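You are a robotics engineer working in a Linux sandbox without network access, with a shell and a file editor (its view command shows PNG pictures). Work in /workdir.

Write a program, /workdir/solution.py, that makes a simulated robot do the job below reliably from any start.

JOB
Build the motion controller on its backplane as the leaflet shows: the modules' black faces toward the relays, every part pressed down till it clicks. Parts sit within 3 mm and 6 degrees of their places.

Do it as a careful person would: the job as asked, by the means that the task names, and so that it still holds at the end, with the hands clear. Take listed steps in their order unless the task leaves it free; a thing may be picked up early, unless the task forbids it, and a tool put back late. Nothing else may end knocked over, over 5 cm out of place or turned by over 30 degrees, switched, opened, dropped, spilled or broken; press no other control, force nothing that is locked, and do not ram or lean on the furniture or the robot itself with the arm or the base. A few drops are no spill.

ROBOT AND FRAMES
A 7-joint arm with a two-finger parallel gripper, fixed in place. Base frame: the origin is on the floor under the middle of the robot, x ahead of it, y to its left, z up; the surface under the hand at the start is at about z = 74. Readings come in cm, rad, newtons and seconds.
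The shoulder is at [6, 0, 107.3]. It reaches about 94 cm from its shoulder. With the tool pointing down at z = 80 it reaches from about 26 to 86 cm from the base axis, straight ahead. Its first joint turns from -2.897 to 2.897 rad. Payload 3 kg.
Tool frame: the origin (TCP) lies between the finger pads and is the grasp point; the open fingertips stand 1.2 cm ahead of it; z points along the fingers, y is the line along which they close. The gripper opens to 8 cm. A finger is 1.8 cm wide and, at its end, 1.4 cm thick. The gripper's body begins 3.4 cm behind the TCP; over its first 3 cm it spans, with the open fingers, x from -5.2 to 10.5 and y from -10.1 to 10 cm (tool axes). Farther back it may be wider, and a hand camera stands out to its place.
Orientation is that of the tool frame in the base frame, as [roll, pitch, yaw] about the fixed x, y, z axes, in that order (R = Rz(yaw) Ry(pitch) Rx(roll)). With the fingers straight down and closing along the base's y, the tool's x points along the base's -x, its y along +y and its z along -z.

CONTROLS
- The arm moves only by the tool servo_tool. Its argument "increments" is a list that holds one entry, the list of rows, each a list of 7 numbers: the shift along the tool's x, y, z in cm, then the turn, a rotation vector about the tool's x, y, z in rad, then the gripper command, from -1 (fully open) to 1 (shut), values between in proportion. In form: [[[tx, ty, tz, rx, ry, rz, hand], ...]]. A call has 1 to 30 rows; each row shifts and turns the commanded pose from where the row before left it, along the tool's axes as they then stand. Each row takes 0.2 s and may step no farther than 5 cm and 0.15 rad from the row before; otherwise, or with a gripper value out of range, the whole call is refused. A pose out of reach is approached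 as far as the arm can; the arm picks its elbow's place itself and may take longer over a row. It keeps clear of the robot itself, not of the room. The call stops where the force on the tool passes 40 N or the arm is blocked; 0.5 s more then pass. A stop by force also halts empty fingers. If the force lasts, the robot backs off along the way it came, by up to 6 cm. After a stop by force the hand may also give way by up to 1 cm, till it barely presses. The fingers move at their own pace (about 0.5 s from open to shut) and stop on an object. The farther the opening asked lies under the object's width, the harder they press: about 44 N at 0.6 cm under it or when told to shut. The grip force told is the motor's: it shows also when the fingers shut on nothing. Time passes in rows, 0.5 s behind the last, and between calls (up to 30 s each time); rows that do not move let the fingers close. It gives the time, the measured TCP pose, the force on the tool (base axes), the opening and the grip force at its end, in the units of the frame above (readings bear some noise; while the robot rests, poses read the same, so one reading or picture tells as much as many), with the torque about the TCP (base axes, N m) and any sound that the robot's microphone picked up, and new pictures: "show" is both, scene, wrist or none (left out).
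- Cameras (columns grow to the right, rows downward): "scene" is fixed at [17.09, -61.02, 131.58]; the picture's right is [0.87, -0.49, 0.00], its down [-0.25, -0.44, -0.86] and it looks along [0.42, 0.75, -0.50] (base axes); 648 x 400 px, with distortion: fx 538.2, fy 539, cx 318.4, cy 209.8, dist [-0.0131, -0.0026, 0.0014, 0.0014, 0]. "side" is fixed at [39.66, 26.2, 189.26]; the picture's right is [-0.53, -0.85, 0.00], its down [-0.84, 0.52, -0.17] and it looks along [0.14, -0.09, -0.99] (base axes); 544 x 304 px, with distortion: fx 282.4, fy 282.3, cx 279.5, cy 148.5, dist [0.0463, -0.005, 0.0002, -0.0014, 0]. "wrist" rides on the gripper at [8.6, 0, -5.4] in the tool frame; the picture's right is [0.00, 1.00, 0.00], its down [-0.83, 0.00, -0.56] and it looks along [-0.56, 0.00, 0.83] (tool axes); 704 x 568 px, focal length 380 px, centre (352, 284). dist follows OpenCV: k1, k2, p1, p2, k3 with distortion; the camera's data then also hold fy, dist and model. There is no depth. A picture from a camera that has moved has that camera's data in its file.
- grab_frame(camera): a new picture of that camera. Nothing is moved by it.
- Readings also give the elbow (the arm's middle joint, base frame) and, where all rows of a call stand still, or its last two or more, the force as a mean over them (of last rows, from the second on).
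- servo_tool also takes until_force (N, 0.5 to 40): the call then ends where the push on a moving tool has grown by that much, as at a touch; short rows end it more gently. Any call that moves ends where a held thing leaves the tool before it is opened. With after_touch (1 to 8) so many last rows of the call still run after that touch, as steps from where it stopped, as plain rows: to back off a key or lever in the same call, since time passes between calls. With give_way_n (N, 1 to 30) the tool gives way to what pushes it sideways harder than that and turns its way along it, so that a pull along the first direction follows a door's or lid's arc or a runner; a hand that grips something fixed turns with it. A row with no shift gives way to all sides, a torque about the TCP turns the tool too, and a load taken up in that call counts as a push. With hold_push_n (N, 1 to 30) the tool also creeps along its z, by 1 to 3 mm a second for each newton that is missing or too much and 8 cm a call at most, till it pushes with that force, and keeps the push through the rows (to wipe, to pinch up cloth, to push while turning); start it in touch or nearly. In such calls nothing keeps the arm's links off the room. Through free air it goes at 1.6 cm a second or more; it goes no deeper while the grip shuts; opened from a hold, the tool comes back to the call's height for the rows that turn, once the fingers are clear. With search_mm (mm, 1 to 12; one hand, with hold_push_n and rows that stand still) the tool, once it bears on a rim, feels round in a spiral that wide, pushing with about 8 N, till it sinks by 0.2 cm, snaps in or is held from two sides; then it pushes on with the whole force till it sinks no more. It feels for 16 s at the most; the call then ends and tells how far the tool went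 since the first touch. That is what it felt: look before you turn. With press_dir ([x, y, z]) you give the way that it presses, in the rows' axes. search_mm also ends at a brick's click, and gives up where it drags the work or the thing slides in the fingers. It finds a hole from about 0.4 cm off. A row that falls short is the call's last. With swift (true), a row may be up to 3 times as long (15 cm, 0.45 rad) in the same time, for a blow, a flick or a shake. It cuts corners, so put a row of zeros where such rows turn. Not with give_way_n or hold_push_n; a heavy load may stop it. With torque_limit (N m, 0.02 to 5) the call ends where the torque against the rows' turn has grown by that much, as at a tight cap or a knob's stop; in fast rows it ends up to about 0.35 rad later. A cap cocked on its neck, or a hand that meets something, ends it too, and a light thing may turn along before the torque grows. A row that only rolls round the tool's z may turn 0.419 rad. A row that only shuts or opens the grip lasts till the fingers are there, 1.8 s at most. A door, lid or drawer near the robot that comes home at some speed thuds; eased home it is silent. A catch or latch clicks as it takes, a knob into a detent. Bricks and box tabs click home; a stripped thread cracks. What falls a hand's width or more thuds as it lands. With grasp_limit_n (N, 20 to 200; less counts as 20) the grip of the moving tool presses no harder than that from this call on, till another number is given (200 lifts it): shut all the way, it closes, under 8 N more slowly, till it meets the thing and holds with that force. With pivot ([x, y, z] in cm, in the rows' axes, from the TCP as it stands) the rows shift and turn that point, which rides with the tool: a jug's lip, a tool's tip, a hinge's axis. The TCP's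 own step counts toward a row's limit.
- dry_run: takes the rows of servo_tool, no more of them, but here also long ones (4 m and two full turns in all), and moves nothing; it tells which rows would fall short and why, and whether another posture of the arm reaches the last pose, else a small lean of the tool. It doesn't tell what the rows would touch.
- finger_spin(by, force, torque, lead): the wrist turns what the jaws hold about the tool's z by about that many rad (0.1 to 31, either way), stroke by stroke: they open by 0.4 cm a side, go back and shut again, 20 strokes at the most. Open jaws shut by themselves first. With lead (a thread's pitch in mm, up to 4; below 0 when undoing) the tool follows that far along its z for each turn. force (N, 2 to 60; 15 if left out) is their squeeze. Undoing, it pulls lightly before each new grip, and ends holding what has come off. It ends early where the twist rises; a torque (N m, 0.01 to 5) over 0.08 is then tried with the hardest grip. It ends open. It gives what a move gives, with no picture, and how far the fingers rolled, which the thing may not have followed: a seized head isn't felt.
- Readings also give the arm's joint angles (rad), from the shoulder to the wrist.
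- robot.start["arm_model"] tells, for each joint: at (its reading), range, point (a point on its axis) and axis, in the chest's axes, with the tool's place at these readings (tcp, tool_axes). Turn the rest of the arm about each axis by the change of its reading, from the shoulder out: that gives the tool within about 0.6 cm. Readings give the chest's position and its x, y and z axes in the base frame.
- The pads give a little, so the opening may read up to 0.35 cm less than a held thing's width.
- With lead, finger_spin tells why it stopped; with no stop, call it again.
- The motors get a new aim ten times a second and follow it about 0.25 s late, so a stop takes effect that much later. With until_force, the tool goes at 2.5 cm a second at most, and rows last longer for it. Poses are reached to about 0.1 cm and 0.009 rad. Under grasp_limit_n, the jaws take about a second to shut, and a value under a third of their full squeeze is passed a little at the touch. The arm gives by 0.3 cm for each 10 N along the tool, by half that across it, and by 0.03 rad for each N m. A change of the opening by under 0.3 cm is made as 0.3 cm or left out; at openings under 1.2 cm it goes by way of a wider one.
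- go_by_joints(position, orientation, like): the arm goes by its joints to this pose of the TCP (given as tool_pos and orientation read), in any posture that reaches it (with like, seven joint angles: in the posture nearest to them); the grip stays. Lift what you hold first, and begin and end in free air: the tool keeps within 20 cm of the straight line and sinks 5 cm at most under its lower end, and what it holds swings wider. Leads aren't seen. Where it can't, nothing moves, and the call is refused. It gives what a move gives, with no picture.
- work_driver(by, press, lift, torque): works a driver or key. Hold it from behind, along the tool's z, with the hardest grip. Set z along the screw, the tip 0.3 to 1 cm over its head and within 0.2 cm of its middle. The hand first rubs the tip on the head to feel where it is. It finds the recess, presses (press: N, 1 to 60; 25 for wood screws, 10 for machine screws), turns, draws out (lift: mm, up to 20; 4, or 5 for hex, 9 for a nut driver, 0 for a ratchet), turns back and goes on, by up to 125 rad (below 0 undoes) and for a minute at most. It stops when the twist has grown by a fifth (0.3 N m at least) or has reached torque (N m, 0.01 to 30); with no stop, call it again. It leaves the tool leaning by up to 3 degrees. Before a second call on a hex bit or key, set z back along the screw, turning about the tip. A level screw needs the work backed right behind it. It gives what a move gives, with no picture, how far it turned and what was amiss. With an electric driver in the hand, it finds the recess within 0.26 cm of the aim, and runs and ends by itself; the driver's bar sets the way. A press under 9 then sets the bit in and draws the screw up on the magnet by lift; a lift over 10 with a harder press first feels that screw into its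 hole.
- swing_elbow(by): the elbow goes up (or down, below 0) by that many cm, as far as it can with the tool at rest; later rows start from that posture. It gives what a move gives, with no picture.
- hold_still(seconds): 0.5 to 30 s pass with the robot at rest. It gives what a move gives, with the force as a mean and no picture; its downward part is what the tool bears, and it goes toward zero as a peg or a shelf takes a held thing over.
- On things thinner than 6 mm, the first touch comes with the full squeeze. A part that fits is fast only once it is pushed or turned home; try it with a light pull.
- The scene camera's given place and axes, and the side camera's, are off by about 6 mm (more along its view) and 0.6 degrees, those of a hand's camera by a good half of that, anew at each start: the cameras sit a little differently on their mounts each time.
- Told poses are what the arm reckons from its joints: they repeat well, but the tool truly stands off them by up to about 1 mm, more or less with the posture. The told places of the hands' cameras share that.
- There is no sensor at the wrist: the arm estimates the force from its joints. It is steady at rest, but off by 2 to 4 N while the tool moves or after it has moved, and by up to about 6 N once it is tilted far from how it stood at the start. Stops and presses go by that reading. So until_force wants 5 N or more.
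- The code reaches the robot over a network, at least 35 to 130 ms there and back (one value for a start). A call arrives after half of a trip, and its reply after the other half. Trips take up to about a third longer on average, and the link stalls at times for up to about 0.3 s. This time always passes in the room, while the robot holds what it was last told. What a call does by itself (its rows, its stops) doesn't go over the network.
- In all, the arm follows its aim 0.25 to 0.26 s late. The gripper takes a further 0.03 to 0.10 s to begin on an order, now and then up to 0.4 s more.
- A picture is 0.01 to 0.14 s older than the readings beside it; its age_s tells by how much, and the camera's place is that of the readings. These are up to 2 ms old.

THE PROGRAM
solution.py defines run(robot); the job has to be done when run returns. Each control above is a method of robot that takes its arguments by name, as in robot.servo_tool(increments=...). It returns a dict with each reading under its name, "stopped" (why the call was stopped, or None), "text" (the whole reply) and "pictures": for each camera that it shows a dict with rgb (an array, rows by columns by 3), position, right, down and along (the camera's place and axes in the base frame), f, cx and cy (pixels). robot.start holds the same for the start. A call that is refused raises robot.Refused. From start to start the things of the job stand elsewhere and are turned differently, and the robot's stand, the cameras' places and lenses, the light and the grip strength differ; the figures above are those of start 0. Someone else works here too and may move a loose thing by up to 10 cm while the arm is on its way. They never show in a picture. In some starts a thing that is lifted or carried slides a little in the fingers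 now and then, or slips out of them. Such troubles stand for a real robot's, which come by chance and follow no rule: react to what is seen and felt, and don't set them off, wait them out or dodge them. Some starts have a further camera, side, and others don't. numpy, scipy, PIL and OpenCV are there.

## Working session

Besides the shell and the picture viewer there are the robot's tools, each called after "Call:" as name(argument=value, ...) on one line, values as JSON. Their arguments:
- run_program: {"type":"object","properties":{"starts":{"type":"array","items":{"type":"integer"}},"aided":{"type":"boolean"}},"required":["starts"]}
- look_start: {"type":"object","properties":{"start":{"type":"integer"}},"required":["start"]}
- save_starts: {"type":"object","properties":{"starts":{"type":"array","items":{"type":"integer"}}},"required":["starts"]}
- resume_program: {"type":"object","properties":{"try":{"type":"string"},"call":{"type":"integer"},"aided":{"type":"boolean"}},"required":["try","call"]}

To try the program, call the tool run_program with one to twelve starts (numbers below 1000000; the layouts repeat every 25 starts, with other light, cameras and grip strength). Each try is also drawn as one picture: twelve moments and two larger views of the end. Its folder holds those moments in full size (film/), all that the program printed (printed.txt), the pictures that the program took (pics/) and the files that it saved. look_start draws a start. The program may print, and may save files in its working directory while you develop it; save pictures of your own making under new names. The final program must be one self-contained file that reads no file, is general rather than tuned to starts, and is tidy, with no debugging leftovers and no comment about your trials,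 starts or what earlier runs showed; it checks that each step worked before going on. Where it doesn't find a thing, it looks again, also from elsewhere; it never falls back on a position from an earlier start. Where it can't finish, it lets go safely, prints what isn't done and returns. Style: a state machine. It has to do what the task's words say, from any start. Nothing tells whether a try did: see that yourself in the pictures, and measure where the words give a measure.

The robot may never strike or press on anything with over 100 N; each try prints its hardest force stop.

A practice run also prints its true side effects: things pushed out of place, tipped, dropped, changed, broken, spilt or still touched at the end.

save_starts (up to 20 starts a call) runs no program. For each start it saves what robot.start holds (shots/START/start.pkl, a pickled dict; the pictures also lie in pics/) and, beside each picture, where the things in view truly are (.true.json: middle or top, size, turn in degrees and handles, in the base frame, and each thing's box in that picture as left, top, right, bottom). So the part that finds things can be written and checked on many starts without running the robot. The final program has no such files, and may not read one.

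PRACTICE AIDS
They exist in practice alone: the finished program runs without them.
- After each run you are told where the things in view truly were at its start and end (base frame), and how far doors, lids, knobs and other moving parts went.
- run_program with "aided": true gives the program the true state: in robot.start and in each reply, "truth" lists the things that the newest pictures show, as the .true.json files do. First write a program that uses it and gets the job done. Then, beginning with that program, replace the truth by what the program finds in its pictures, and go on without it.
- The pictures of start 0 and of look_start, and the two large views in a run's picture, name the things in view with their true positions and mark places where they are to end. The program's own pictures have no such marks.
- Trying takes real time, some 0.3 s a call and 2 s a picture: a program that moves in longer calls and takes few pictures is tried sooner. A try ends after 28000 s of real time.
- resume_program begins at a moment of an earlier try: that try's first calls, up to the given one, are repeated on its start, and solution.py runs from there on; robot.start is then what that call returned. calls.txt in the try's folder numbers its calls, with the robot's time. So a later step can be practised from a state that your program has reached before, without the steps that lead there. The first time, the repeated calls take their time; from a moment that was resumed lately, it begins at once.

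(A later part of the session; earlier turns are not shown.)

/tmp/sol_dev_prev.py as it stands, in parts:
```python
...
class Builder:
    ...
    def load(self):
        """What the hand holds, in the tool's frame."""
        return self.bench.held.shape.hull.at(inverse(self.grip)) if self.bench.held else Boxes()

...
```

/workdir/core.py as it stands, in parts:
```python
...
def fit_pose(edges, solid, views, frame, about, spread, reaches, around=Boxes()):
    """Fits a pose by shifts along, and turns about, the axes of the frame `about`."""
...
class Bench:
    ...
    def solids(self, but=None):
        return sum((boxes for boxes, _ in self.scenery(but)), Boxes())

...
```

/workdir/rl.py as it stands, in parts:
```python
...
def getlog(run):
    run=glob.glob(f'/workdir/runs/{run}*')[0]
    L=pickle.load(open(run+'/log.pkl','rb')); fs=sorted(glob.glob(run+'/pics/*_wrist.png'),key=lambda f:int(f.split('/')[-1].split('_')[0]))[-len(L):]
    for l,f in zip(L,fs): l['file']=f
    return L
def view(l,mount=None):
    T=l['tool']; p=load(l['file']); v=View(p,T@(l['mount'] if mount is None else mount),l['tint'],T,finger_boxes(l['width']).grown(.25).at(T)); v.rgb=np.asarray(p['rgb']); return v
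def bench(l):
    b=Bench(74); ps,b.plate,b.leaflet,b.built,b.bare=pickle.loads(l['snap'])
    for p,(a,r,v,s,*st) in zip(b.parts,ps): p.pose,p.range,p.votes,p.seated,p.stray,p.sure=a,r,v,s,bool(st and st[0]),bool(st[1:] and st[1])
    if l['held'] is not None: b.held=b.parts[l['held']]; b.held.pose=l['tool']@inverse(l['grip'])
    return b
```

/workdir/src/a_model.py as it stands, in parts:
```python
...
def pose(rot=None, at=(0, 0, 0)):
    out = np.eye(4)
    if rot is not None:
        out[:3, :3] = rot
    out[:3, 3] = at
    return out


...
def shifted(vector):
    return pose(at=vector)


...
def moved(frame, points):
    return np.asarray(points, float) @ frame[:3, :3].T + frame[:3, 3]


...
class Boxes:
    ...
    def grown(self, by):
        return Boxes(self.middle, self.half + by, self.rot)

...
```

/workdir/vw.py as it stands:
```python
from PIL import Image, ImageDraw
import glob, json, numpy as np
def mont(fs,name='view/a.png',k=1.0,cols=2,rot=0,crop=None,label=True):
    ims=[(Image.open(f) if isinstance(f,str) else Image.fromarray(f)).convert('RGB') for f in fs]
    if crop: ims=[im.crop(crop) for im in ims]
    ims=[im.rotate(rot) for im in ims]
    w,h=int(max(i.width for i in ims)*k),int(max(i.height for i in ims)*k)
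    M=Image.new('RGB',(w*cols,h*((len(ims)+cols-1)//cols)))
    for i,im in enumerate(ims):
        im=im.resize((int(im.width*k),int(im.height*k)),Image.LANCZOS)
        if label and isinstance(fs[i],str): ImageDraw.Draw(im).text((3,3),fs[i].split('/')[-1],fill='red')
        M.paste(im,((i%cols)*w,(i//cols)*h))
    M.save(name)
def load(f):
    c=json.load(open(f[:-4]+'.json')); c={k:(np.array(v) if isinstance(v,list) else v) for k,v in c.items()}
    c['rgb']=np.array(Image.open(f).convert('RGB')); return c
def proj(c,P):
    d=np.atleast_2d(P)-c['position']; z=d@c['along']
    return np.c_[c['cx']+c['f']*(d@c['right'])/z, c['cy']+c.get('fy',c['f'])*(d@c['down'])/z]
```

```bash
cd /workdir; cat an.sh; for s in 160 163 169 170 165 166; do echo == $s; f=runs/033_start$s/dev.txt; [ -f $f ] || f=$(ls runs/033_start$s/*/dev.txt 2>/dev/null); grep -E "RES|TILT|VERIFY|RECOVER|Not done" $f | cut -c1-220; done
```

```text
#!/bin/bash
# anomalies of a dev run: an.sh RUN [maxlines]
for d in runs/$1*; do [ -f $d/dev.txt ] && { cp $d/printed.txt $d/said.txt; mv $d/dev.txt $d/printed.txt; }
echo "== ${d#runs/} $(tail -1 $d/printed.txt) moves $(grep -c MOVE $d/printed.txt) $(grep -hv '^All parts' $d/said.txt 2>/dev/null | tail -3)"; grep "FLY failed\|-> RECOVER\|-> SEARCH_[PT]\|Error\|passed its limit\|blocked\|DOUBT\|PULL\|UNWIND\|SHORT\|STRAY\|APPROACH -> CHOOSE\|CHOOSE -> CHOOSE" $d/printed.txt | grep -v "FLY failed carry.* w 0\.[0-9]*$" | sed "s/  */ /g; s/; the commanded.*//; s/stopped in row//; s/(the readings.*//; s/the force on the tool//; s/ ([0-9.]*s)//; s/terminal block/term/" | cut -c1-${W:-150} | head -${2:-10}; done
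== 160
[12] t=188 c=81 ALIGN -> PRESS (0.0s)
RES relay [1. 0. 0.] asked 11.5 RECOVER clicks 0 (15, [-0.47, -0.01, 0.44])
[12] t=207 c=87 PRESS -> RECOVER (0.0s)
[12] t=208 c=88 RECOVER -> SET_DOWN (0.1s)
[12] t=234 c=103 ALIGN -> PRESS (0.0s)
[12] t=241 c=107 PRESS -> VERIFY (0.0s)
    pic 25 VERIFY
    TILT relay 0 clicks 1
[13] t=242 c=109 VERIFY -> CHOOSE (0.6s)
[13] t=310 c=143 ALIGN -> PRESS (0.0s)
RES relay [0. 1. 0.] asked 8.2 RECOVER clicks 0 (9, [0.03, 0.29, 0.14])
[13] t=354 c=153 PRESS -> RECOVER (0.0s)
[13] t=356 c=154 RECOVER -> SET_DOWN (0.1s)
[13] t=381 c=169 ALIGN -> PRESS (0.0s)
[13] t=388 c=173 PRESS -> VERIFY (0.0s)
    pic 30 VERIFY
    TILT relay 0 clicks 1
[14] t=389 c=175 VERIFY -> CHOOSE (0.5s)
[14] t=453 c=205 ALIGN -> PRESS (0.0s)
RES relay [-1. -0. -0.] asked 10.2 RECOVER clicks 0 (28, [1.04, -0.11, 0.54])
[14] t=498 c=214 PRESS -> RECOVER (0.0s)
[14] t=499 c=215 RECOVER -> SET_DOWN (0.1s)
[14] t=524 c=230 ALIGN -> PRESS (0.0s)
[14] t=531 c=234 PRESS -> VERIFY (0.0s)
    pic 35 VERIFY
    TILT relay 0 clicks 1
[15] t=532 c=236 VERIFY -> INSPECT (0.3s)
[15] t=623 c=282 ALIGN -> PRESS (0.0s)
RES fuse  [-0. -1. -0.] asked 6.7 RECOVER clicks 0 []
[15] t=643 c=288 PRESS -> RECOVER (0.0s)
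[15] t=644 c=289 RECOVER -> SET_DOWN (0.1s)
[15] t=665 c=302 ALIGN -> PRESS (0.0s)
[15] t=673 c=306 PRESS -> VERIFY (0.0s)
    pic 46 VERIFY
[16] t=674 c=308 VERIFY -> CHOOSE (0.2s)
[16] t=751 c=343 ALIGN -> PRESS (0.0s)
RES fuse  [1. 0. 0.] asked 11.9 RECOVER clicks 0 (11, [-0.15, -0.01, 0.64])
[16] t=775 c=349 PRESS -> RECOVER (0.0s)
[16] t=777 c=350 RECOVER -> SET_DOWN (0.1s)
[16] t=858 c=395 ALIGN -> PRESS (0.0s)
[16] t=866 c=399 PRESS -> VERIFY (0.0s)
    pic 58 VERIFY
    TILT carrier 0 clicks 1
[17] t=867 c=401 VERIFY -> INSPECT (0.3s)
RESULT built 17  sim 867 real 425 MB 193
== 163
[12] t=115 c=50 ALIGN -> PRESS (0.0s)
RES relay [1. 0. 0.] asked 10.5 VERIFY clicks 1 (5, [-0.21, 0.02, 0.13])
[12] t=162 c=61 PRESS -> VERIFY (0.0s)
    pic 16 VERIFY
    TILT relay 5 clicks 1
[13] t=163 c=63 VERIFY -> CHOOSE (0.5s)
[13] t=229 c=95 ALIGN -> PRESS (0.0s)
RES relay [0. 1. 0.] asked 8.4 VERIFY clicks 1 (4, [-0.0, 0.12, 0.13])
[13] t=245 c=102 PRESS -> VERIFY (0.0s)
    pic 22 VERIFY
    TILT relay 4 clicks 1
[14] t=247 c=104 VERIFY -> CHOOSE (0.3s)
[14] t=331 c=143 ALIGN -> PRESS (0.0s)
RES relay [-1. -0. -0.] asked 10.8 RECOVER clicks 0 (22, [0.8, 0.02, 0.43])
[14] t=352 c=149 PRESS -> RECOVER (0.0s)
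[14] t=353 c=150 RECOVER -> SET_DOWN (0.1s)
[14] t=379 c=165 ALIGN -> PRESS (0.0s)
[14] t=385 c=168 PRESS -> VERIFY (0.0s)
    pic 29 VERIFY
    TILT relay 0 clicks 1
[15] t=386 c=170 VERIFY -> INSPECT (0.7s)
[15] t=496 c=214 ALIGN -> PRESS (0.0s)
RES fuse  [-0. -1. -0.] asked 9.5 RECOVER clicks 0 (9, [0.0, 0.22, 0.63])
[15] t=516 c=220 PRESS -> RECOVER (0.0s)
[15] t=517 c=221 RECOVER -> SET_DOWN (0.1s)
[15] t=542 c=235 ALIGN -> PRESS (0.0s)
[15] t=550 c=239 PRESS -> VERIFY (0.0s)
    pic 43 VERIFY
    TILT carrier 0 clicks 1
[16] t=551 c=241 VERIFY -> CHOOSE (0.2s)
[16] t=616 c=275 ALIGN -> PRESS (0.0s)
RES fuse  [1. 0. 0.] asked 8.4 RECOVER clicks 0 []
[16] t=638 c=281 PRESS -> RECOVER (0.0s)
[16] t=639 c=282 RECOVER -> SET_DOWN (0.1s)
[16] t=664 c=297 ALIGN -> PRESS (0.0s)
[16] t=672 c=301 PRESS -> VERIFY (0.0s)
    pic 48 VERIFY
[17] t=673 c=303 VERIFY -> INSPECT (0.3s)
RESULT built 17  sim 673 real 356 MB 196
== 169
[12] t=156 c=72 ALIGN -> PRESS (0.0s)
RES relay [1. 0. 0.] asked 9.0 VERIFY clicks 1 (5, [-0.0, -0.12, 0.13])
[12] t=166 c=79 PRESS -> VERIFY (0.0s)
    pic 20 VERIFY
    TILT relay 5 clicks 1
[13] t=167 c=81 VERIFY -> CHOOSE (0.6s)
[13] t=273 c=130 ALIGN -> PRESS (0.0s)
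RES relay [0. 1. 0.] asked 7.3 VERIFY clicks 1 (6, [0.14, -0.17, 0.13])
[13] t=285 c=137 PRESS -> VERIFY (0.0s)
    pic 30 VERIFY
    TILT relay 6 clicks 1
    pic 31 VERIFY
    pic 32 VERIFY
    pic 33 VERIFY
    pic 34 VERIFY
[13] t=303 c=147 VERIFY -> CHOOSE (0.6s)
[13] t=342 c=167 ALIGN -> PRESS (0.0s)
[13] t=348 c=170 PRESS -> VERIFY (0.0s)
    pic 36 VERIFY
[14] t=349 c=172 VERIFY -> CHOOSE (0.5s)
[14] t=417 c=207 ALIGN -> PRESS (0.0s)
RES relay [-1. -0. -0.] asked 9.2 RECOVER clicks 0 (24, [0.58, 0.57, 0.43])
[14] t=442 c=216 PRESS -> RECOVER (0.0s)
[14] t=443 c=217 RECOVER -> SET_DOWN (0.1s)
[14] t=465 c=230 ALIGN -> PRESS (0.0s)
[14] t=472 c=234 PRESS -> VERIFY (0.0s)
    pic 42 VERIFY
    TILT relay 0 clicks 1
[15] t=473 c=236 VERIFY -> INSPECT (0.2s)
[15] t=578 c=284 ALIGN -> PRESS (0.0s)
RES fuse  [-0. -1. -0.] asked 11.1 RECOVER clicks 0 (11, [-0.18, 0.11, 0.63])
[15] t=596 c=290 PRESS -> RECOVER (0.0s)
[15] t=597 c=291 RECOVER -> SET_DOWN (0.1s)
[15] t=617 c=305 ALIGN -> PRESS (0.0s)
[15] t=624 c=309 PRESS -> VERIFY (0.0s)
    pic 53 VERIFY
    TILT carrier 0 clicks 1
[16] t=626 c=311 VERIFY -> CHOOSE (0.4s)
[16] t=707 c=351 ALIGN -> PRESS (0.0s)
RES fuse  [1. 0. 0.] asked 10.8 RECOVER clicks 0 []
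[16] t=727 c=357 PRESS -> RECOVER (0.0s)
[16] t=728 c=358 RECOVER -> SET_DOWN (0.1s)
[16] t=747 c=371 ALIGN -> PRESS (0.0s)
[16] t=754 c=375 PRESS -> VERIFY (0.0s)
    pic 62 VERIFY
[17] t=755 c=377 VERIFY -> INSPECT (0.3s)
RESULT built 17  sim 755 real 388 MB 206
== 170
[12] t=228 c=103 ALIGN -> PRESS (0.0s)
RES relay [1. 0. 0.] asked 11.7 RECOVER clicks 0 (21, [-0.72, 0.04, 0.46])
[12] t=250 c=109 PRESS -> RECOVER (0.0s)
[12] t=251 c=110 RECOVER -> SET_DOWN (0.2s)
[12] t=275 c=125 ALIGN -> PRESS (0.0s)
[12] t=283 c=129 PRESS -> VERIFY (0.0s)
    pic 34 VERIFY
    TILT relay 0 clicks 1
[13] t=284 c=131 VERIFY -> CHOOSE (0.3s)
[13] t=350 c=165 ALIGN -> PRESS (0.0s)
RES relay [0. 1. 0.] asked 7.4 VERIFY clicks 1 (7, [-0.01, -0.16, 0.16])
[13] t=359 c=172 PRESS -> VERIFY (0.0s)
    pic 39 VERIFY
    TILT relay 7 clicks 1
[14] t=361 c=174 VERIFY -> CHOOSE (0.3s)
[14] t=419 c=204 ALIGN -> PRESS (0.0s)
RES relay [-1. -0. -0.] asked 6.7 VERIFY clicks 1 (3, [0.09, 0.04, 0.06])
[14] t=433 c=211 PRESS -> VERIFY (0.0s)
    pic 43 VERIFY
    TILT relay 3 clicks 1
[15] t=435 c=213 VERIFY -> INSPECT (0.4s)
[15] t=487 c=237 ALIGN -> PRESS (0.0s)
RES fuse  [-0. -1. -0.] asked 7.5 VERIFY clicks 1 (4, [-0.01, 0.14, 0.06])
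[15] t=511 c=246 PRESS -> VERIFY (0.0s)
    pic 49 VERIFY
    TILT carrier 4 clicks 1
[16] t=512 c=248 VERIFY -> CHOOSE (0.5s)
[16] t=598 c=288 ALIGN -> PRESS (0.0s)
RES fuse  [1. 0. 0.] asked 7.9 RECOVER clicks 0 []
[16] t=616 c=294 PRESS -> RECOVER (0.0s)
[16] t=617 c=295 RECOVER -> SET_DOWN (0.1s)
[16] t=721 c=344 ALIGN -> PRESS (0.0s)
[16] t=729 c=348 PRESS -> VERIFY (0.0s)
    pic 63 VERIFY
[17] t=730 c=350 VERIFY -> INSPECT (0.3s)
RESULT built 17  sim 730 real 379 MB 195
== 165
[12] t=150 c=70 ALIGN -> PRESS (0.0s)
RES relay [1. 0. 0.] asked 11.5 RECOVER clicks 0 (15, [0.51, -0.06, 0.39])
[12] t=171 c=76 PRESS -> RECOVER (0.0s)
[12] t=173 c=77 RECOVER -> SET_DOWN (0.1s)
[12] t=210 c=93 ALIGN -> PRESS (0.0s)
[12] t=217 c=97 PRESS -> VERIFY (0.0s)
    pic 21 VERIFY
    TILT relay 0 clicks 1
[13] t=218 c=99 VERIFY -> CHOOSE (0.4s)
[13] t=326 c=147 ALIGN -> PRESS (0.0s)
RES relay [0. 1. 0.] asked 11.7 RECOVER clicks 0 (16, [0.01, 0.54, 0.29])
[13] t=370 c=157 PRESS -> RECOVER (0.0s)
[13] t=372 c=158 RECOVER -> SET_DOWN (0.1s)
[13] t=410 c=173 ALIGN -> PRESS (0.0s)
[13] t=417 c=177 PRESS -> VERIFY (0.0s)
    pic 32 VERIFY
    TILT relay 0 clicks 1
[14] t=418 c=179 VERIFY -> CHOOSE (0.3s)
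[14] t=484 c=212 ALIGN -> PRESS (0.0s)
RES relay [-1. -0. -0.] asked 11.6 RECOVER clicks 0 (24, [0.81, 0.04, 0.39])
[14] t=518 c=221 PRESS -> RECOVER (0.0s)
[14] t=519 c=222 RECOVER -> SET_DOWN (0.1s)
[14] t=549 c=234 ALIGN -> RECOVER (0.0s)
[14] t=552 c=236 RECOVER -> CHOOSE (0.0s)
[14] t=638 c=278 ALIGN -> PRESS (0.0s)
[14] t=644 c=281 PRESS -> VERIFY (0.0s)
    pic 44 VERIFY
    TILT relay 1 clicks 1
[15] t=645 c=283 VERIFY -> INSPECT (0.3s)
[15] t=710 c=312 ALIGN -> PRESS (0.0s)
RES fuse  [-0. -1. -0.] asked 9.4 RECOVER clicks 0 []
[15] t=729 c=318 PRESS -> RECOVER (0.0s)
[15] t=730 c=319 RECOVER -> SET_DOWN (0.1s)
[15] t=754 c=334 ALIGN -> PRESS (0.0s)
[15] t=762 c=338 PRESS -> VERIFY (0.0s)
    pic 51 VERIFY
[16] t=763 c=340 VERIFY -> CHOOSE (0.5s)
[16] t=794 c=354 SET_DOWN -> RECOVER (0.0s)
[16] t=796 c=356 RECOVER -> CHOOSE (0.0s)
[16] t=864 c=391 ALIGN -> PRESS (0.0s)
RES fuse  [1. 0. 0.] asked 6.4 VERIFY clicks 1 (3, [-0.1, 0.04, -0.01])
[16] t=875 c=398 PRESS -> VERIFY (0.0s)
    pic 62 VERIFY
    TILT carrier 3 clicks 1
[17] t=877 c=400 VERIFY -> INSPECT (0.3s)
RESULT built 17  sim 877 real 450 MB 195
== 166
[12] t=232 c=98 ALIGN -> PRESS (0.0s)
RES relay [1. 0. 0.] asked 10.8 RECOVER clicks 0 (13, [-0.37, -0.05, 0.3])
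[12] t=256 c=107 PRESS -> RECOVER (0.0s)
[12] t=258 c=108 RECOVER -> SET_DOWN (0.1s)
[12] t=280 c=119 ALIGN -> PRESS (0.0s)
[12] t=287 c=122 PRESS -> VERIFY (0.0s)
    pic 29 VERIFY
    TILT relay 0 clicks 1
[13] t=288 c=124 VERIFY -> CHOOSE (0.6s)
[13] t=346 c=155 ALIGN -> RECOVER (0.0s)
[13] t=348 c=157 RECOVER -> CHOOSE (0.0s)
[13] t=413 c=188 SET_DOWN -> RECOVER (0.0s)
[13] t=415 c=190 RECOVER -> CHOOSE (0.0s)
[13] t=485 c=222 ALIGN -> PRESS (0.0s)
RES relay [0. 1. 0.] asked 9.5 VERIFY clicks 1 (7, [0.03, -0.15, 0.1])
[13] t=500 c=229 PRESS -> VERIFY (0.0s)
    pic 46 VERIFY
    TILT relay 7 clicks 1
[14] t=502 c=231 VERIFY -> CHOOSE (0.4s)
[14] t=549 c=252 SET_DOWN -> RECOVER (0.0s)
[14] t=551 c=254 RECOVER -> CHOOSE (0.0s)
[14] t=629 c=297 ALIGN -> PRESS (0.0s)
RES relay [-1. -0. -0.] asked 8.8 VERIFY clicks 1 (4, [0.13, 0.05, 0.0])
[14] t=651 c=304 PRESS -> VERIFY (0.0s)
    pic 56 VERIFY
    TILT relay 4 clicks 1
[15] t=652 c=306 VERIFY -> INSPECT (0.3s)
[15] t=758 c=354 ALIGN -> PRESS (0.0s)
RES fuse  [-0. -1. -0.] asked 11.1 RECOVER clicks 0 []
[15] t=776 c=360 PRESS -> RECOVER (0.0s)
[15] t=778 c=361 RECOVER -> SET_DOWN (0.1s)
[15] t=799 c=375 ALIGN -> PRESS (0.0s)
[15] t=807 c=379 PRESS -> VERIFY (0.0s)
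    pic 67 VERIFY
[16] t=808 c=381 VERIFY -> CHOOSE (0.5s)
[16] t=896 c=424 ALIGN -> PRESS (0.0s)
RES fuse  [1. 0. 0.] asked 11.8 RECOVER clicks 0 (12, [-0.27, 0.05, 0.8])
[16] t=917 c=431 PRESS -> RECOVER (0.0s)
[16] t=919 c=432 RECOVER -> SET_DOWN (0.1s)
[16] t=936 c=443 ALIGN -> RECOVER (0.0s)
[16] t=938 c=445 RECOVER -> CHOOSE (0.0s)
[16] t=974 c=464 ALIGN -> PRESS (0.0s)
[16] t=983 c=468 PRESS -> VERIFY (0.0s)
    pic 80 VERIFY
    TILT carrier 0 clicks 1
[17] t=984 c=470 VERIFY -> INSPECT (0.4s)
RESULT built 17  sim 984 real 483 MB 201
```

```bash
cd /workdir && grep -n "def wrong_pose" -A42 src/d_plan.py src/c_vision.py | cut -d- -f3- | cut -c1-130; cat t_lean2.py; cat rl.py
```

```text
src/d_plan.py:135:    def wrong_pose(self, part, views):
        """The pose of a part in its seat, if the views show that it is the wrong way round or leans."""
        shape, solids = part.shape, self.solids(part)
        frame = right_way_round(shape, part.pose, views, solids, 0.1)
        frame = fit_pose(shape.edges, shape.boxes.grown(-0.02), views, frame, part.pose @ shifted(Z * shape.plug),
                         [0.01] * 3 + [0.1, 0.1, 0.01], [12, 8, 5, 3, 2], solids.grown(-0.1))[0]
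        off = np.linalg.norm(moved(frame, shape.corners) - moved(part.pose, shape.corners), axis=2).max()
        return frame if off > 0.33 else None

    def grid(self, cell):
        """Points over the backplane and the table round it: [x, y, z, 3]."""
        axes = np.arange(-36, 36, cell), np.arange(-26, 30, cell), np.arange(0.5, 13, cell)
        return moved(self.plate, np.stack(np.meshgrid(*axes, indexing="ij"), -1))

    def spots(self):
        """Places that lie well inside the table's top."""
        rows = len(np.arange(*TABLE_SPAN[:2], self.CELL))
        top = (self.bare | (self.assembly(0).distances(moved(self.plate, self.cells)).min(0) < 3)).reshape(rows, -1)
        top = cv2.morphologyEx(np.pad(top, 8).astype(np.uint8), cv2.MORPH_CLOSE, np.ones((7, 7)))
        return moved(self.plate, self.cells[cv2.erode(top, np.ones((9, 9)))[8:-8, 8:-8].ravel() > 0])

    def observe(self, view):
        """Brings the loose parts up to date with a view; returns those that it shows."""
        cells = moved(self.plate, self.cells)
        self.bare |= (view.labels_at(view.project(cells)) == TABLE) & (np.linalg.norm(cells - view.eye, axis=1) < 65)
        fixed = self.assembly() + LEAFLET_BOXES.at(self.leaflet).grown(0.2)
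        masked = view.cover(sum((p.hull for p in self.loose if p.stray), fixed).grown(0.15))
        shapes = list(dict.fromkeys(p.shape for p in self.parts if not p.seated))
        sightings, shown = find_parts(view, shapes, self.plate, masked), []
        for part in self.loose:
            distance = np.linalg.norm(part.middle - view.eye)
            if part.stray or distance > 60 or not view.inside(view.project(part.middle)):
                continue
            frame, agreement, sight = climb(Window(view, part.shape, part.middle, masked), part.pose, (0.08,))
            here = min(sightings, key=lambda s: np.linalg.norm(s.middle - part.middle), default=None)
            if here and np.linalg.norm(here.middle - part.middle) < max(part.shape.size) / 2:
                alike = part.rests_like(here)
                open_to_change = distance < 1.15 * part.range and (alike or not part.sure)
                if here.agreement > agreement + (0.05 if open_to_change else 0.3):
                    if not alike:
                        part.lose()
                        continue
                    frame, agreement, part.range = here.pose, here.agreement, math.inf
from rl import *
import collections
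from multiprocessing import Pool
cv2.setNumThreads(1)
def off(b,part,views):
    shape,solids=part.shape,b.solids(part)
    f=right_way_round(shape,part.pose,views,solids,.1)
    f=fit_pose(shape.edges,shape.boxes.grown(-.02),views,f,part.pose@shifted(Z*shape.plug),[.01]*3+[.1,.1,.01],[12,8,5,3,2],solids.grown(-.1))[0]
    return np.linalg.norm(moved(f,shape.corners)-moved(part.pose,shape.corners),axis=2).max()
def run(d):
    L=getlog(d.split('/')[-1]); out=[]; b=bench(L[-1]); vs=[view(l) for l in L[-4:]]
    V={l['focus']:l for l in L if l['state']=='VERIFY'}
    for k,p in enumerate(b.parts):
        l=V[k]; t=[t for t in l['truth'] or [] if np.linalg.norm(t['centre']-p.middle)<1.2]; c=bench(l); v=view(l)
        out.append((p.shape.name.split()[-1] if 'mem' not in p.shape.name else 'mem',t[0]['tilt']>2 if t else -1,off(c,c.parts[k],[v]),off(b,p,vs),off(b,p,vs+[v]) if k>5 else 0))
    return out
if __name__=='__main__':
    with Pool(2) as P: R=sum(P.map(run,sorted(sum((glob.glob('runs/%s*'%r) for r in ('021','027','031')),[]))),[])
    G=collections.defaultdict(list)
    for r in R: G[r[:2]].append(r[2:])
    for k,v in sorted(G.items()):
        v=np.array(v); print(k,len(v),*[np.sort(v[:,i])[-4:] for i in range(3)])
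"""replay helpers for dev logs"""
from t_find import *
from vw import load
import glob
np.set_printoptions(precision=2,suppress=True,linewidth=170)
def getlog(run):
    run=glob.glob(f'/workdir/runs/{run}*')[0]
    L=pickle.load(open(run+'/log.pkl','rb')); fs=sorted(glob.glob(run+'/pics/*_wrist.png'),key=lambda f:int(f.split('/')[-1].split('_')[0]))[-len(L):]
    for l,f in zip(L,fs): l['file']=f
    return L
def view(l,mount=None):
    T=l['tool']; p=load(l['file']); v=View(p,T@(l['mount'] if mount is None else mount),l['tint'],T,finger_boxes(l['width']).grown(.25).at(T)); v.rgb=np.asarray(p['rgb']); return v
def bench(l):
    b=Bench(74); ps,b.plate,b.leaflet,b.built,b.bare=pickle.loads(l['snap'])
    for p,(a,r,v,s,*st) in zip(b.parts,ps): p.pose,p.range,p.votes,p.seated,p.stray,p.sure=a,r,v,s,bool(st and st[0]),bool(st[1:] and st[1])
    if l['held'] is not None: b.held=b.parts[l['held']]; b.held.pose=l['tool']@inverse(l['grip'])
    return b
```

```bash
cd /workdir && cat src/dev.py && grep -n "def fit_pose" -B2 -A50 src/c_vision.py && grep -n "def fit_edges" -A45 src/c_vision.py
```

```text
import pickle, time as _time, traceback
np.set_printoptions(precision=2, suppress=True, linewidth=200)
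LOG = []
STOP_AT = globals().get('STOP_AT', 99)
INJECT, DROP = globals().get('INJECT', 0), globals().get('DROP', 0)
_step, _picture, _send = Builder.step, Builder.picture, Arm.send
CUR = {'calls': 0, 'inj': {}}
_OUT = open('dev.txt', 'w')
def P(*a): print(*a, flush=True, file=_OUT)
def step(self, state):
    CUR['state'] = state.name; CUR['b'] = self
    if self.bench.built >= STOP_AT and state is State.CHOOSE and not self.bench.missing: return State.DONE
    t = _time.process_time()
    if state is State.APPROACH:
        m = self.move; g = m.grip_pose
        P('  MOVE', m.part.shape.name, 'SEAT' if m.hold.seat is not None else 'STRAY' if m.part.stray else 'turn' if (m.hold.up != m.part.up).any() else 'shift', m.part.middle, m.part.up, 'tilt %.0f roll %.0f skew %.0f open %.1f merit %.2f' % (np.degrees(np.arcsin(g[2, 0])), np.degrees(np.arcsin(g[2, 1])), np.degrees(np.linalg.norm(m.hold.skew)), m.opening, m.hold.merit), '->', m.target[:3, 3])
    if state in (State.ALIGN, State.SET_DOWN) and (INJECT or DROP):
        k = self.bench.built, state; rng = CUR.setdefault('rng', np.random.default_rng(int(abs(self.bench.plate[:3, 3].sum()) * 1e4)))
        if k not in CUR['inj']:
            CUR['inj'][k] = 1; m = self.move
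            if rng.random() < (INJECT if state is State.ALIGN else DROP):
                goal = m.target @ m.hold.tool; h = m.part.shape.plug + rng.uniform(1, 5)
                if state is State.ALIGN: goal = shifted([*rng.normal(0, 1.3, 2), h]) @ goal @ pose(spin(rng.normal(0, .1, 3)))
                else: h += rng.uniform(2, 7); goal = raised(goal if rng.random() < .6 else pose(self.arm.pose[:3, :3], goal[:3, 3]), h) @ pose(spin(rng.normal(0, .2, 3)))
                if self.carry(goal):
                    self.arm.open_to(min(m.hold.width + 2.4, 8)); P('  INJECT', state.name, m.part.shape.name, 'h %.1f' % h)
                return State.RECOVER
    if state is State.ALIGN and self.bench.built == globals().get('QUIT_AT', -1): return self.fail('test')
    try: out = getattr(self, state.name.lower())()
    except Exception:
        P('Error', traceback.format_exc()); out = State.DONE if state is State.GIVE_UP else self.fail('fault')
    P('[%d] t=%.0f c=%d %s -> %s (%.1fs)' % (self.bench.built, self.arm.reading['time'], CUR['calls'], state.name, out.name, _time.process_time() - t))
    if state is State.SURVEY:
        P('plate', self.bench.plate[:3, 3], 'mount', self.mount[:3, 3], 'leaflet', (inverse(self.bench.plate) @ self.bench.leaflet)[:2, 3], 'missing', [p.shape.name for p in self.bench.missing])
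    return out
def picture(self):
    b = self.bench
    snap = pickle.dumps(([(p.pose, p.range, p.votes, p.seated, p.stray, p.sure) for p in b.parts], b.plate, b.leaflet, b.built, b.bare))
    v = _picture(self)
    LOG.append(dict(state=CUR['state'], tool=v.tool, width=self.arm.width, mount=self.mount, tint=v.tint, snap=snap, call=CUR['calls'], joints=self.arm.joints,
                    held=None, focus=b.parts.index(self.move.part) if self.move else None, close=CUR.get('close'),
                    target=self.move.target if self.move else None, truth=CUR.get('truth')))
    P('    pic', len(LOG) - 1, CUR['state'])
    return v
def send(self, rows, **o):
    ok = _send(self, rows, **o); r = self.reading
    if r['stopped'] or r.get('heard') or o:
        P('    c%d' % CUR['calls'], {k: v for k, v in o.items() if k != 'press_dir'}, r['tool_pos'], 'F', r['wrist_force'], 'w', r['width'], r.get('heard', ''), r.get('the tool went since the first touch', ''), (r['stopped'] or '')[:110])
    for l in r['text'].split('\n'):
        if 'out of reach' in l: P('    SHORT', l[:170], self.joints)
    return ok
def logged(name):
    f = getattr(Builder, name)
    def g(self, goal, *a):
        ok = f(self, goal, *a)
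        if not ok: P('    FLY failed', name, self.arm.pose[:3, 3], goal[:3, 3], self.arm.joints, 'w', self.arm.width)
        return ok
    setattr(Builder, name, g)
logged('carry'); logged('travel')
_unwind, _locate, _search_pose, _places, _share, _freely, _doubts, _pull = Builder.unwind, Builder.locate, search_pose, likely_places, colour_share, fit_freely, Bench.doubts, Builder.withstands_pull
def unwind(self):
    a = self.arm.joints; _unwind(self); P('    UNWIND', a, self.arm.joints)
def locate(self, *a):
    CUR['close'] = 1; out = _locate(self, *a); CUR['close'] = None; return out
def search_pose(clues, shape, place, solids):
    out = _search_pose(clues, shape, place, solids); b = CUR['b'].bench
    if out[0] is not None:
        m = moved(out[0], shape.middle); tr = [t for l in LOG[-3:] for t in l['truth'] or [] if np.allclose(t['size'], shape.size, atol=.11)]
        tr = min(tr, key=lambda t: np.linalg.norm(t['centre'] - m), default=None)
        P('    LOCATE', shape.name, CUR['state'], 'merit %.2f share %.2f' % out[1:], moved(inverse(b.plate), m), 'sky', out[0][2, :3], tr and 'err %.2f tilt %s/%.0f' % (np.linalg.norm(tr['centre'] - m), tr.get('tilt'), np.degrees(np.arccos(out[0][2, 2]))))
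    return out
def likely_places(clues, shape, grid, cell):
    out = _places(clues, shape, grid, cell)
    P('    PLACES', shape.name, [(round(float(v), 1), moved(inverse(CUR['b'].bench.plate), p).round(1).tolist()) for v, p in out[:3]]); return out
def doubts(self, part, views):
    shape, seat = part.shape, part.pose
    out = _doubts(self, part, views); s = self.solids(part)
    f, e = fit_freely(shape, seat, views, s)
    m = moved(seat, shape.middle); t = [t for t in CUR.get('truth') or [] if np.linalg.norm(t['centre'] - m) < 1.2]
    if t and len(views) == 1: P('    TILT', shape.name.split()[-1], t[0]['tilt'], 'clicks', CUR['b'].arm.clicks)
    P('    SEATCHECK', 'DOUBT' if out else 'ok', shape.name, len(views), 'colour %.2f edges %.2f off %.2f' % (colour_share(views, shape, seat, s), e, np.linalg.norm(moved(f, shape.middle) - moved(seat, shape.middle))),
      'marks %.2f %.2f' % tuple(mark_contrast(views[0], shape, t, s.grown(-.1)) for t in (seat, seat @ turned(Z, math.pi))) if shape.keyed else '')
    return out
def withstands_pull(self):
    out = _pull(self); P('    PULL', out); return out
Builder.step, Builder.picture, Arm.send, Builder.unwind, Builder.locate, Bench.doubts, Builder.withstands_pull = step, picture, send, unwind, locate, doubts, withstands_pull
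class Spy:
    def __init__(self, r): self.r = r; self.start = r.start; self.Refused = r.Refused
    def __getattr__(self, n):
        f = getattr(self.r, n)
        def g(**k):
            CUR['calls'] += 1; out = f(**k)
            if n == 'grab_frame': CUR['truth'] = out.get('truth')
            return out
        return g
_run = run
def run(robot):
    import sys
    t = _time.time()
    try: _run(Spy(robot))
    except Exception: traceback.print_exc(file=sys.stdout)
    pickle.dump(LOG, open('log.pkl', 'wb'))
    b = CUR['b']
    import resource; P('RESULT built', b.bench.built, b.trouble, 'sim %.0f real %.0f MB %d' % (b.arm.reading['time'], _time.time() - t, resource.getrusage(0).ru_maxrss // 1024))
if globals().get('FLIP'):
    _rwr = right_way_round
    def right_way_round(shape, frame, views, solids, trust):
        out = _rwr(shape, frame, views, solids, trust)
        if trust and shape.keyed:
            P('    WAYROUND', shape.name, len(views), [round(float(sum(mark_contrast(v, shape, t, solids.grown(-.1)) for v in views)), 2) for t in half_turns(shape, frame)])
            if len(views) == 1: return half_turns(shape, frame)[1]
        return out
158-
159-
160:def fit_pose(edges, solid, views, frame, about, spread, reaches, around=Boxes()):
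161-    """Fits a pose by shifts along, and turns about, the axes of the frame `about`."""
162-    cameras = [inverse(view.frame) @ about for view in views]
163-    rest = inverse(about) @ frame
164-    change, share = fit_edges(edges, solid, views, lambda c: [camera @ nudged(c) @ rest for camera in cameras],
165-                              np.maximum(spread, 1e-6), reaches, around)
166-    return about @ nudged(change) @ rest, share
167-
168-
169-# ---------------------------------------------------------------------------- finding the fixtures
170-
171-def plate_pattern(x, y):
172-    """What the backplane and the table round it look like from above, as weights per label."""
173-    plate = (np.abs(x) < 14.2) & (np.abs(y) < 8.0)
174-    rim = ~plate & (np.abs(x) < 17.5) & (np.abs(y) < 11.3)
175-    rails = (np.abs(x) < 13) & ((np.abs(y - BAY_Y) < 3.5) | (np.abs(y - SOCKET_Y) < 2.0))
176-    contacts = np.any([(np.abs(x - at) < width / 2 - 0.5) & (np.abs(y - BAY_Y) < 1.8)
177-                       for *_, width, at in BAYS], axis=0)
178-    return {(TABLE,): 1.5 * rim - plate, (BLACK,): 1.0 * (rails & ~contacts) - rim,
179-            (GREY, WHITE): 0.7 * plate - 0.5 * rails - 0.5 * rim,
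180-            (YELLOW, ORANGE): 4.0 * contacts - 0.5 * (plate & ~contacts)}
181-
182-
183-def plate_guesses(views, floor, middle, span, cell):
184-    """Poses near `middle` at which the views match the backplane's pattern, the best first."""
185-    steps = np.arange(-span - 21, span + 21, cell)
186-    ground = np.stack([*np.meshgrid(middle[0] + steps, middle[1] + steps, indexing="ij"),
187-                       np.full((len(steps),) * 2, floor + RAIL_TOP)], -1)
188-    seen = np.array([view.labels_at(view.project(ground)) for view in views])
189-    shown = np.maximum((seen != UNSEEN).sum(0), 1)
190-    near = np.arange(-round(20 / cell), round(20 / cell) + 1) * cell
191-    x, y = np.meshgrid(near, near, indexing="ij")
192-    maps = {kinds: (np.isin(seen, kinds).sum(0) / shown).astype(np.float32) for kinds in plate_pattern(x, y)}
193-    guesses = []
194-    for yaw in np.arange(0, 360, 5) * DEG:
195-        pattern = plate_pattern(x * math.cos(yaw) + y * math.sin(yaw), y * math.cos(yaw) - x * math.sin(yaw))
196-        match = sum(cv2.matchTemplate(maps[kinds], weights.astype(np.float32), cv2.TM_CCORR)
197-                    for kinds, weights in pattern.items())
198-        i, j = np.array(np.unravel_index(match.argmax(), match.shape)) + len(near) // 2
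199-        guesses.append((match.max() * cell ** 2, pose(spin(Z * yaw), [*ground[i, j, :2], floor])))
200-    return sorted(guesses, key=lambda guess: -guess[0])
201-
202-
203-def fit_plate(view, guess):
204-    return fit_pose(PLATE_EDGES, PLATE_RELIEF, [view], guess, guess, [2, 2, 1, 0, 0, 0.1],
205-                    [12, 9, 6, 6, 4, 3, 2])
206-
207-
208-def calibrate(views, plate, mount):
209-    """Fits the backplane's pose and the camera's place on the hand, taking in the nearer views last."""
210-    views = sorted(views, key=lambda view: -np.linalg.norm(view.eye - plate[:3, 3]))
123:def fit_edges(edges, solid, views, poses_of, spread, reaches, around=Boxes()):
124-    """Adjusts numbers till a thing's edges lie on the edges in the pictures.
125-
126-    poses_of(numbers) gives the thing's pose in each view's camera frame, and spread says how
127-    far each number may be off.  Returns the numbers and the share of the edges that was found.
128-    """
129-    numbers, spread = np.zeros(len(spread)), np.array(spread, float)
130-    share = 0.0
131-    for reach in reaches:
132-        sights, expected, found = [], 0, 0
133-        for index, (view, local) in enumerate(zip(views, poses_of(numbers))):
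134-            points = moved(local, edges.points)
135-            shown = (view.inside(view.pixels(points), 6) & ~solid.hide(edges.points, inverse(local)[:3, 3])
136-                     & ~(around + view.fingers).hide(moved(view.frame, points), view.eye))
137-            if shown.any():
138-                goals, normals, ok = view.nearest_edges(points[shown], edges.ways[shown] @ local[:3, :3].T, reach)
139-                sights.append((index, edges.points[shown][ok], goals[ok], normals[ok]))
140-                expected += shown.sum()
141-                found += ok.sum()
142-        if found < 12:
143-            return numbers, 0.0
144-
145-        def misses(trial):
146-            poses = poses_of(trial)
147-            return np.concatenate([((views[i].pixels(moved(poses[i], points)) - goals) * normals).sum(1)
148-                                   for i, points, goals, normals in sights])
149-
150-        miss = misses(numbers)
151-        slope = np.array([(misses(numbers + step) - miss) / 1e-4 for step in 1e-4 * np.eye(len(spread))])
152-        for width in (reach / 2, reach / 3, reach / 4):
153-            weighted = slope / (1 + (miss / width) ** 2)
154-            step = -np.linalg.solve(weighted @ slope.T + np.diag(spread ** -2), weighted @ miss + numbers / spread ** 2)
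155-            numbers, miss = numbers + step, miss + step @ slope
156-        share = float((np.abs(miss) < 1.2).sum() / expected)
157-    return numbers, share
158-
159-
160-def fit_pose(edges, solid, views, frame, about, spread, reaches, around=Boxes()):
161-    """Fits a pose by shifts along, and turns about, the axes of the frame `about`."""
162-    cameras = [inverse(view.frame) @ about for view in views]
163-    rest = inverse(about) @ frame
164-    change, share = fit_edges(edges, solid, views, lambda c: [camera @ nudged(c) @ rest for camera in cameras],
165-                              np.maximum(spread, 1e-6), reaches, around)
166-    return about @ nudged(change) @ rest, share
167-
168-
```

```bash
cd /workdir && ./an.sh 033 0 >/dev/null; cat > t_lean3.py <<'E'
from t_lean2 import *
for d in sorted(glob.glob('runs/033*')+glob.glob('runs/032*')):
    L=getlog(d.split('/')[-1])
    for i,l in enumerate(L):
        if l['state']!='VERIFY': continue
        c=bench(l); p=c.parts[l['focus']]; t=[t for t in l['truth'] or [] if np.linalg.norm(t['centre']-p.middle)<1.2]
        if not t or t[0]['tilt']<3: continue
        v=view(l); shape,solids=p.shape,c.solids(p)
        out=[]
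        for sp in ([.01]*3+[.1,.1,.01],[.03,.03,.06,.1,.1,.02]):
            f,s=fit_pose(shape.edges,shape.boxes.grown(-.02),[v],p.pose,p.pose@shifted(Z*shape.plug),sp,[12,8,5,3,2],solids.grown(-.1))
            out.append('off %.2f lean %.1f share %.2f'%(np.linalg.norm(moved(f,shape.corners)-moved(p.pose,shape.corners),axis=2).max(),np.degrees(np.arccos(min(1,f[:3,2]@p.pose[:3,2]))),s))
        print(d[5:],i,shape.name,'true',t[0]['tilt'],(t[0]['centre']-p.middle).round(2),out)
E
export OMP_NUM_THREADS=1 OPENBLAS_NUM_THREADS=1; ./py t_lean3.py; grep -n "relay\|fuse" src/a_model.py
```

```text
032_start160 23 relay true 5 [ 0.23 -0.01  0.1 ] ['off 0.10 lean 1.5 share 0.44', 'off 0.19 lean 2.5 share 0.52']
032_start160 27 relay true 6 [ 0.03 -0.21  0.1 ] ['off 0.34 lean 5.2 share 0.32', 'off 0.34 lean 1.5 share 0.34']
032_start163 16 relay true 5 [0.19 0.02 0.14] ['off 0.51 lean 7.7 share 0.40', 'off 0.50 lean 6.0 share 0.37']
032_start163 22 relay true 6 [-0.01 -0.18  0.14] ['off 0.51 lean 8.2 share 0.22', 'off 0.55 lean 7.3 share 0.27']
032_start163 39 fuse carrier true 5 [0.   0.12 0.64] ['off 0.09 lean 2.1 share 0.15', 'off 0.10 lean 2.5 share 0.17']
032_start169 20 relay true 5 [ 0.01 -0.11  0.07] ['off 0.30 lean 4.5 share 0.25', 'off 0.25 lean 3.4 share 0.17']
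032_start169 30 relay true 6 [ 0.25 -0.17  0.07] ['off 0.41 lean 6.1 share 0.40', 'off 0.35 lean 4.3 share 0.51']
032_start169 35 relay true 7 [-0.11  0.08  0.07] ['off 0.30 lean 4.4 share 0.22', 'off 0.26 lean 3.3 share 0.25']
032_start170 46 relay true 5 [-0.11  0.03  0.16] ['off 1.03 lean 15.7 share 0.15', 'off 1.18 lean 17.6 share 0.21']
033_start163 16 relay true 5 [-0.21  0.02  0.13] ['off 0.41 lean 6.1 share 0.39', 'off 0.40 lean 3.8 share 0.43']
033_start163 22 relay true 4 [-0.    0.12  0.13] ['off 0.37 lean 5.5 share 0.26', 'off 0.42 lean 6.0 share 0.31']
033_start165 62 fuse carrier true 3 [-0.1   0.04 -0.01] ['off 0.24 lean 5.7 share 0.75', 'off 0.24 lean 4.4 share 0.83']
033_start166 46 relay true 7 [ 0.03 -0.15  0.1 ] ['off 0.11 lean 1.7 share 0.00', 'off 0.13 lean 0.9 share 0.00']
033_start166 56 relay true 4 [0.13 0.05 0.  ] ['off 0.37 lean 5.5 share 0.28', 'off 0.32 lean 4.7 share 0.28']
033_start169 20 relay true 5 [-0.   -0.12  0.13] ['off 0.54 lean 8.1 share 0.25', 'off 0.31 lean 4.0 share 0.30']
033_start169 30 relay true 6 [ 0.14 -0.17  0.13] ['off 0.12 lean 1.8 share 0.57', 'off 0.12 lean 1.6 share 0.62']
033_start169 31 relay true 6 [ 0.14 -0.17  0.13] ['off 0.69 lean 10.3 share 0.54', 'off 0.63 lean 9.1 share 0.55']
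033_start169 32 relay true 6 [ 0.14 -0.17  0.13] ['off 0.37 lean 5.5 share 0.10', 'off 0.37 lean 5.5 share 0.10']
033_start169 33 relay true 6 [ 0.14 -0.17  0.13] ['off 0.08 lean 1.1 share 0.60', 'off 0.08 lean 1.2 share 0.56']
033_start169 34 relay true 6 [ 0.14 -0.17  0.13] ['off 0.62 lean 9.5 share 0.25', 'off 0.44 lean 6.5 share 0.23']
033_start170 39 relay true 7 [-0.01 -0.16  0.16] ['off 0.40 lean 6.0 share 0.41', 'off 0.38 lean 3.4 share 0.40']
033_start170 43 relay true 3 [0.09 0.04 0.06] ['off 0.50 lean 7.6 share 0.20', 'off 0.86 lean 12.6 share 0.21']
033_start170 49 fuse carrier true 4 [-0.01  0.14  0.06] ['off 0.21 lean 5.3 share 0.16', 'off 0.20 lean 5.2 share 0.16']
228:RELAY = Shape("relay", [(block(1.7, 0.12, 0, 0.7, (0, -0.74)), UNSEEN),
232:FUSE = Shape("fuse carrier", [(block(1.0, 2.2, 0, 1.2), BLACK),
236:# y from the relays toward the modules.  A module's black face is its -y face.
```

```bash
cd /workdir && ls runs/033_start163/pics | head -30 | tr '\n' ' '; ./py - <<'E' 2>/dev/null || true
E
cat > /tmp/q.py <<'E'
import pickle
from rl import *
L=pickle.load(open('runs/033_start163/log.pkl','rb')); print([l['call'] for l in L][:20])
E
export OMP_NUM_THREADS=1 OPENBLAS_NUM_THREADS=1; ./py /tmp/q.py; grep -n grab runs/033_start163/calls.txt | head -22 | tr '\n' ';'
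```

```text
000_scene.json 000_scene.png 000_side.json 000_side.png 000_wrist.json 000_wrist.png 002_wrist.json 002_wrist.png 005_wrist.json 005_wrist.png 007_wrist.json 007_wrist.png 010_wrist.json 010_wrist.png 012_wrist.json 012_wrist.png 015_wrist.json 015_wrist.png 017_wrist.json 017_wrist.png 020_wrist.json 020_wrist.png 022_wrist.json 022_wrist.png 025_wrist.json 025_wrist.png 027_wrist.json 027_wrist.png 030_wrist.json 030_wrist.png [2, 4, 6, 8, 10, 12, 14, 16, 18, 20, 22, 24, 26, 28, 30, 42, 63, 66, 68, 70]
2:2 4.4 s grab_frame;4:4 9.9 s grab_frame;6:6 13.1 s grab_frame;8:8 16.5 s grab_frame;10:10 20.1 s grab_frame;12:12 22.9 s grab_frame;14:14 27.5 s grab_frame;16:16 30.3 s grab_frame;18:18 34.7 s grab_frame;20:20 40.9 s grab_frame;22:22 45.1 s grab_frame;24:24 59.9 s grab_frame;26:26 64.3 s grab_frame;28:28 68.7 s grab_frame;30:30 76.5 s grab_frame;42:42 101.6 s grab_frame;61:61 161.9 s grab_frame;63:63 163.4 s grab_frame;66:66 170.8 s grab_frame;68:68 175.2 s grab_frame;70:70 179.6 s grab_frame;72:72 184.0 s grab_frame;
```

```bash
cd /workdir && python3 - <<'E'
s=open('rl.py').read()
s=s.replace("""key=lambda f:int(f.split('/')[-1].split('_')[0]))[-len(L):]
    for l,f in zip(L,fs): l['file']=f""","""key=lambda f:int(f.split('/')[-1].split('_')[0]))
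    grabs=[int(x.split()[0]) for x in open(run+'/calls.txt') if 'grab_frame' in x]; by=dict(zip(grabs[::-1],fs[::-1]))
    for l in L: l['file']=by[l['call']]""")
open('rl.py','w').write(s)
E
export OMP_NUM_THREADS=1 OPENBLAS_NUM_THREADS=1; ./py t_lean3.py; sed -n 222,236p src/a_model.py
```

```text
032_start160 23 relay true 5 [ 0.23 -0.01  0.1 ] ['off 0.43 lean 6.6 share 0.63', 'off 0.41 lean 5.1 share 0.84']
032_start160 27 relay true 6 [ 0.03 -0.21  0.1 ] ['off 0.47 lean 7.2 share 0.76', 'off 0.46 lean 6.3 share 0.83']
032_start163 16 relay true 5 [0.19 0.02 0.14] ['off 0.37 lean 5.5 share 0.72', 'off 0.35 lean 4.4 share 0.86']
032_start163 22 relay true 6 [-0.01 -0.18  0.14] ['off 0.43 lean 6.6 share 0.90', 'off 0.44 lean 6.5 share 0.92']
032_start163 39 fuse carrier true 5 [0.   0.12 0.64] ['off 0.45 lean 10.7 share 0.67', 'off 0.54 lean 11.6 share 0.79']
032_start169 20 relay true 5 [ 0.01 -0.11  0.07] ['off 0.37 lean 5.7 share 0.90', 'off 0.41 lean 6.2 share 0.96']
032_start169 30 relay true 6 [ 0.25 -0.17  0.07] ['off 0.44 lean 6.8 share 0.78', 'off 0.49 lean 6.7 share 0.90']
032_start169 35 relay true 7 [-0.11  0.08  0.07] ['off 0.45 lean 7.1 share 0.90', 'off 0.55 lean 7.3 share 0.96']
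032_start170 46 relay true 5 [-0.11  0.03  0.16] ['off 0.28 lean 4.3 share 0.76', 'off 0.38 lean 5.3 share 0.88']
033_start163 16 relay true 5 [-0.21  0.02  0.13] ['off 0.23 lean 3.4 share 0.92', 'off 0.23 lean 3.3 share 0.92']
033_start163 22 relay true 4 [-0.    0.12  0.13] ['off 0.25 lean 4.0 share 0.86', 'off 0.26 lean 3.7 share 0.85']
033_start165 62 fuse carrier true 3 [-0.1   0.04 -0.01] ['off 0.24 lean 5.7 share 0.75', 'off 0.24 lean 4.4 share 0.83']
033_start166 46 relay true 7 [ 0.03 -0.15  0.1 ] ['off 0.15 lean 2.2 share 0.45', 'off 0.18 lean 2.4 share 0.42']
033_start166 56 relay true 4 [0.13 0.05 0.  ] ['off 0.27 lean 4.0 share 0.52', 'off 0.27 lean 2.9 share 0.75']
033_start169 20 relay true 5 [-0.   -0.12  0.13] ['off 0.29 lean 4.5 share 0.92', 'off 0.39 lean 5.9 share 0.93']
033_start169 30 relay true 6 [ 0.14 -0.17  0.13] ['off 0.43 lean 6.7 share 0.82', 'off 0.45 lean 6.6 share 0.90']
033_start169 31 relay true 6 [ 0.14 -0.17  0.13] ['off 0.37 lean 5.8 share 0.85', 'off 0.39 lean 5.5 share 0.89']
033_start169 32 relay true 6 [ 0.14 -0.17  0.13] ['off 0.44 lean 6.9 share 0.73', 'off 0.44 lean 5.3 share 0.92']
033_start169 33 relay true 6 [ 0.14 -0.17  0.13] ['off 0.37 lean 5.6 share 0.94', 'off 0.36 lean 5.4 share 0.92']
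033_start169 34 relay true 6 [ 0.14 -0.17  0.13] ['off 0.30 lean 4.8 share 0.93', 'off 0.41 lean 6.3 share 0.94']
033_start170 39 relay true 7 [-0.01 -0.16  0.16] ['off 0.29 lean 4.2 share 0.44', 'off 0.19 lean 0.4 share 0.40']
033_start170 43 relay true 3 [0.09 0.04 0.06] ['off 0.25 lean 3.6 share 0.68', 'off 0.23 lean 2.8 share 0.80']
033_start170 49 fuse carrier true 4 [-0.01  0.14  0.06] ['off 0.20 lean 5.4 share 0.73', 'off 0.22 lean 4.4 share 0.67']
    return Shape(name + " terminal block", [(block(1.0, 2.8, 0, 0.9), colour),
                                            (block(1.4, 3.4, 0.9, 2.7), colour)], 0.9, 1, marks)


MEMORY = Shape("memory block", [(block(1.2, 1.7, 0, 0.95), METAL),
                                (block(1.42, 1.92, 0.95, 2.76), BLACK)], 0.9, 1)
RELAY = Shape("relay", [(block(1.7, 0.12, 0, 0.7, (0, -0.74)), UNSEEN),
                        (block(1.7, 0.12, 0, 0.7, (0, 0.74)), UNSEEN),
                        (block(2.2, 2.8, 0.7, 1.1), BLACK),
                        (block(2.12, 2.72, 1.1, 4.1), ORANGE)], 0.7, 0)
FUSE = Shape("fuse carrier", [(block(1.0, 2.2, 0, 1.2), BLACK),
                              (block(1.4, 2.6, 1.2, 3.1), PURPLE)], 1.2, 0)

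# The backplane's frame: origin on the table under its middle, x along the row of bays,
# y from the relays toward the modules.  A module's black face is its -y face.
```

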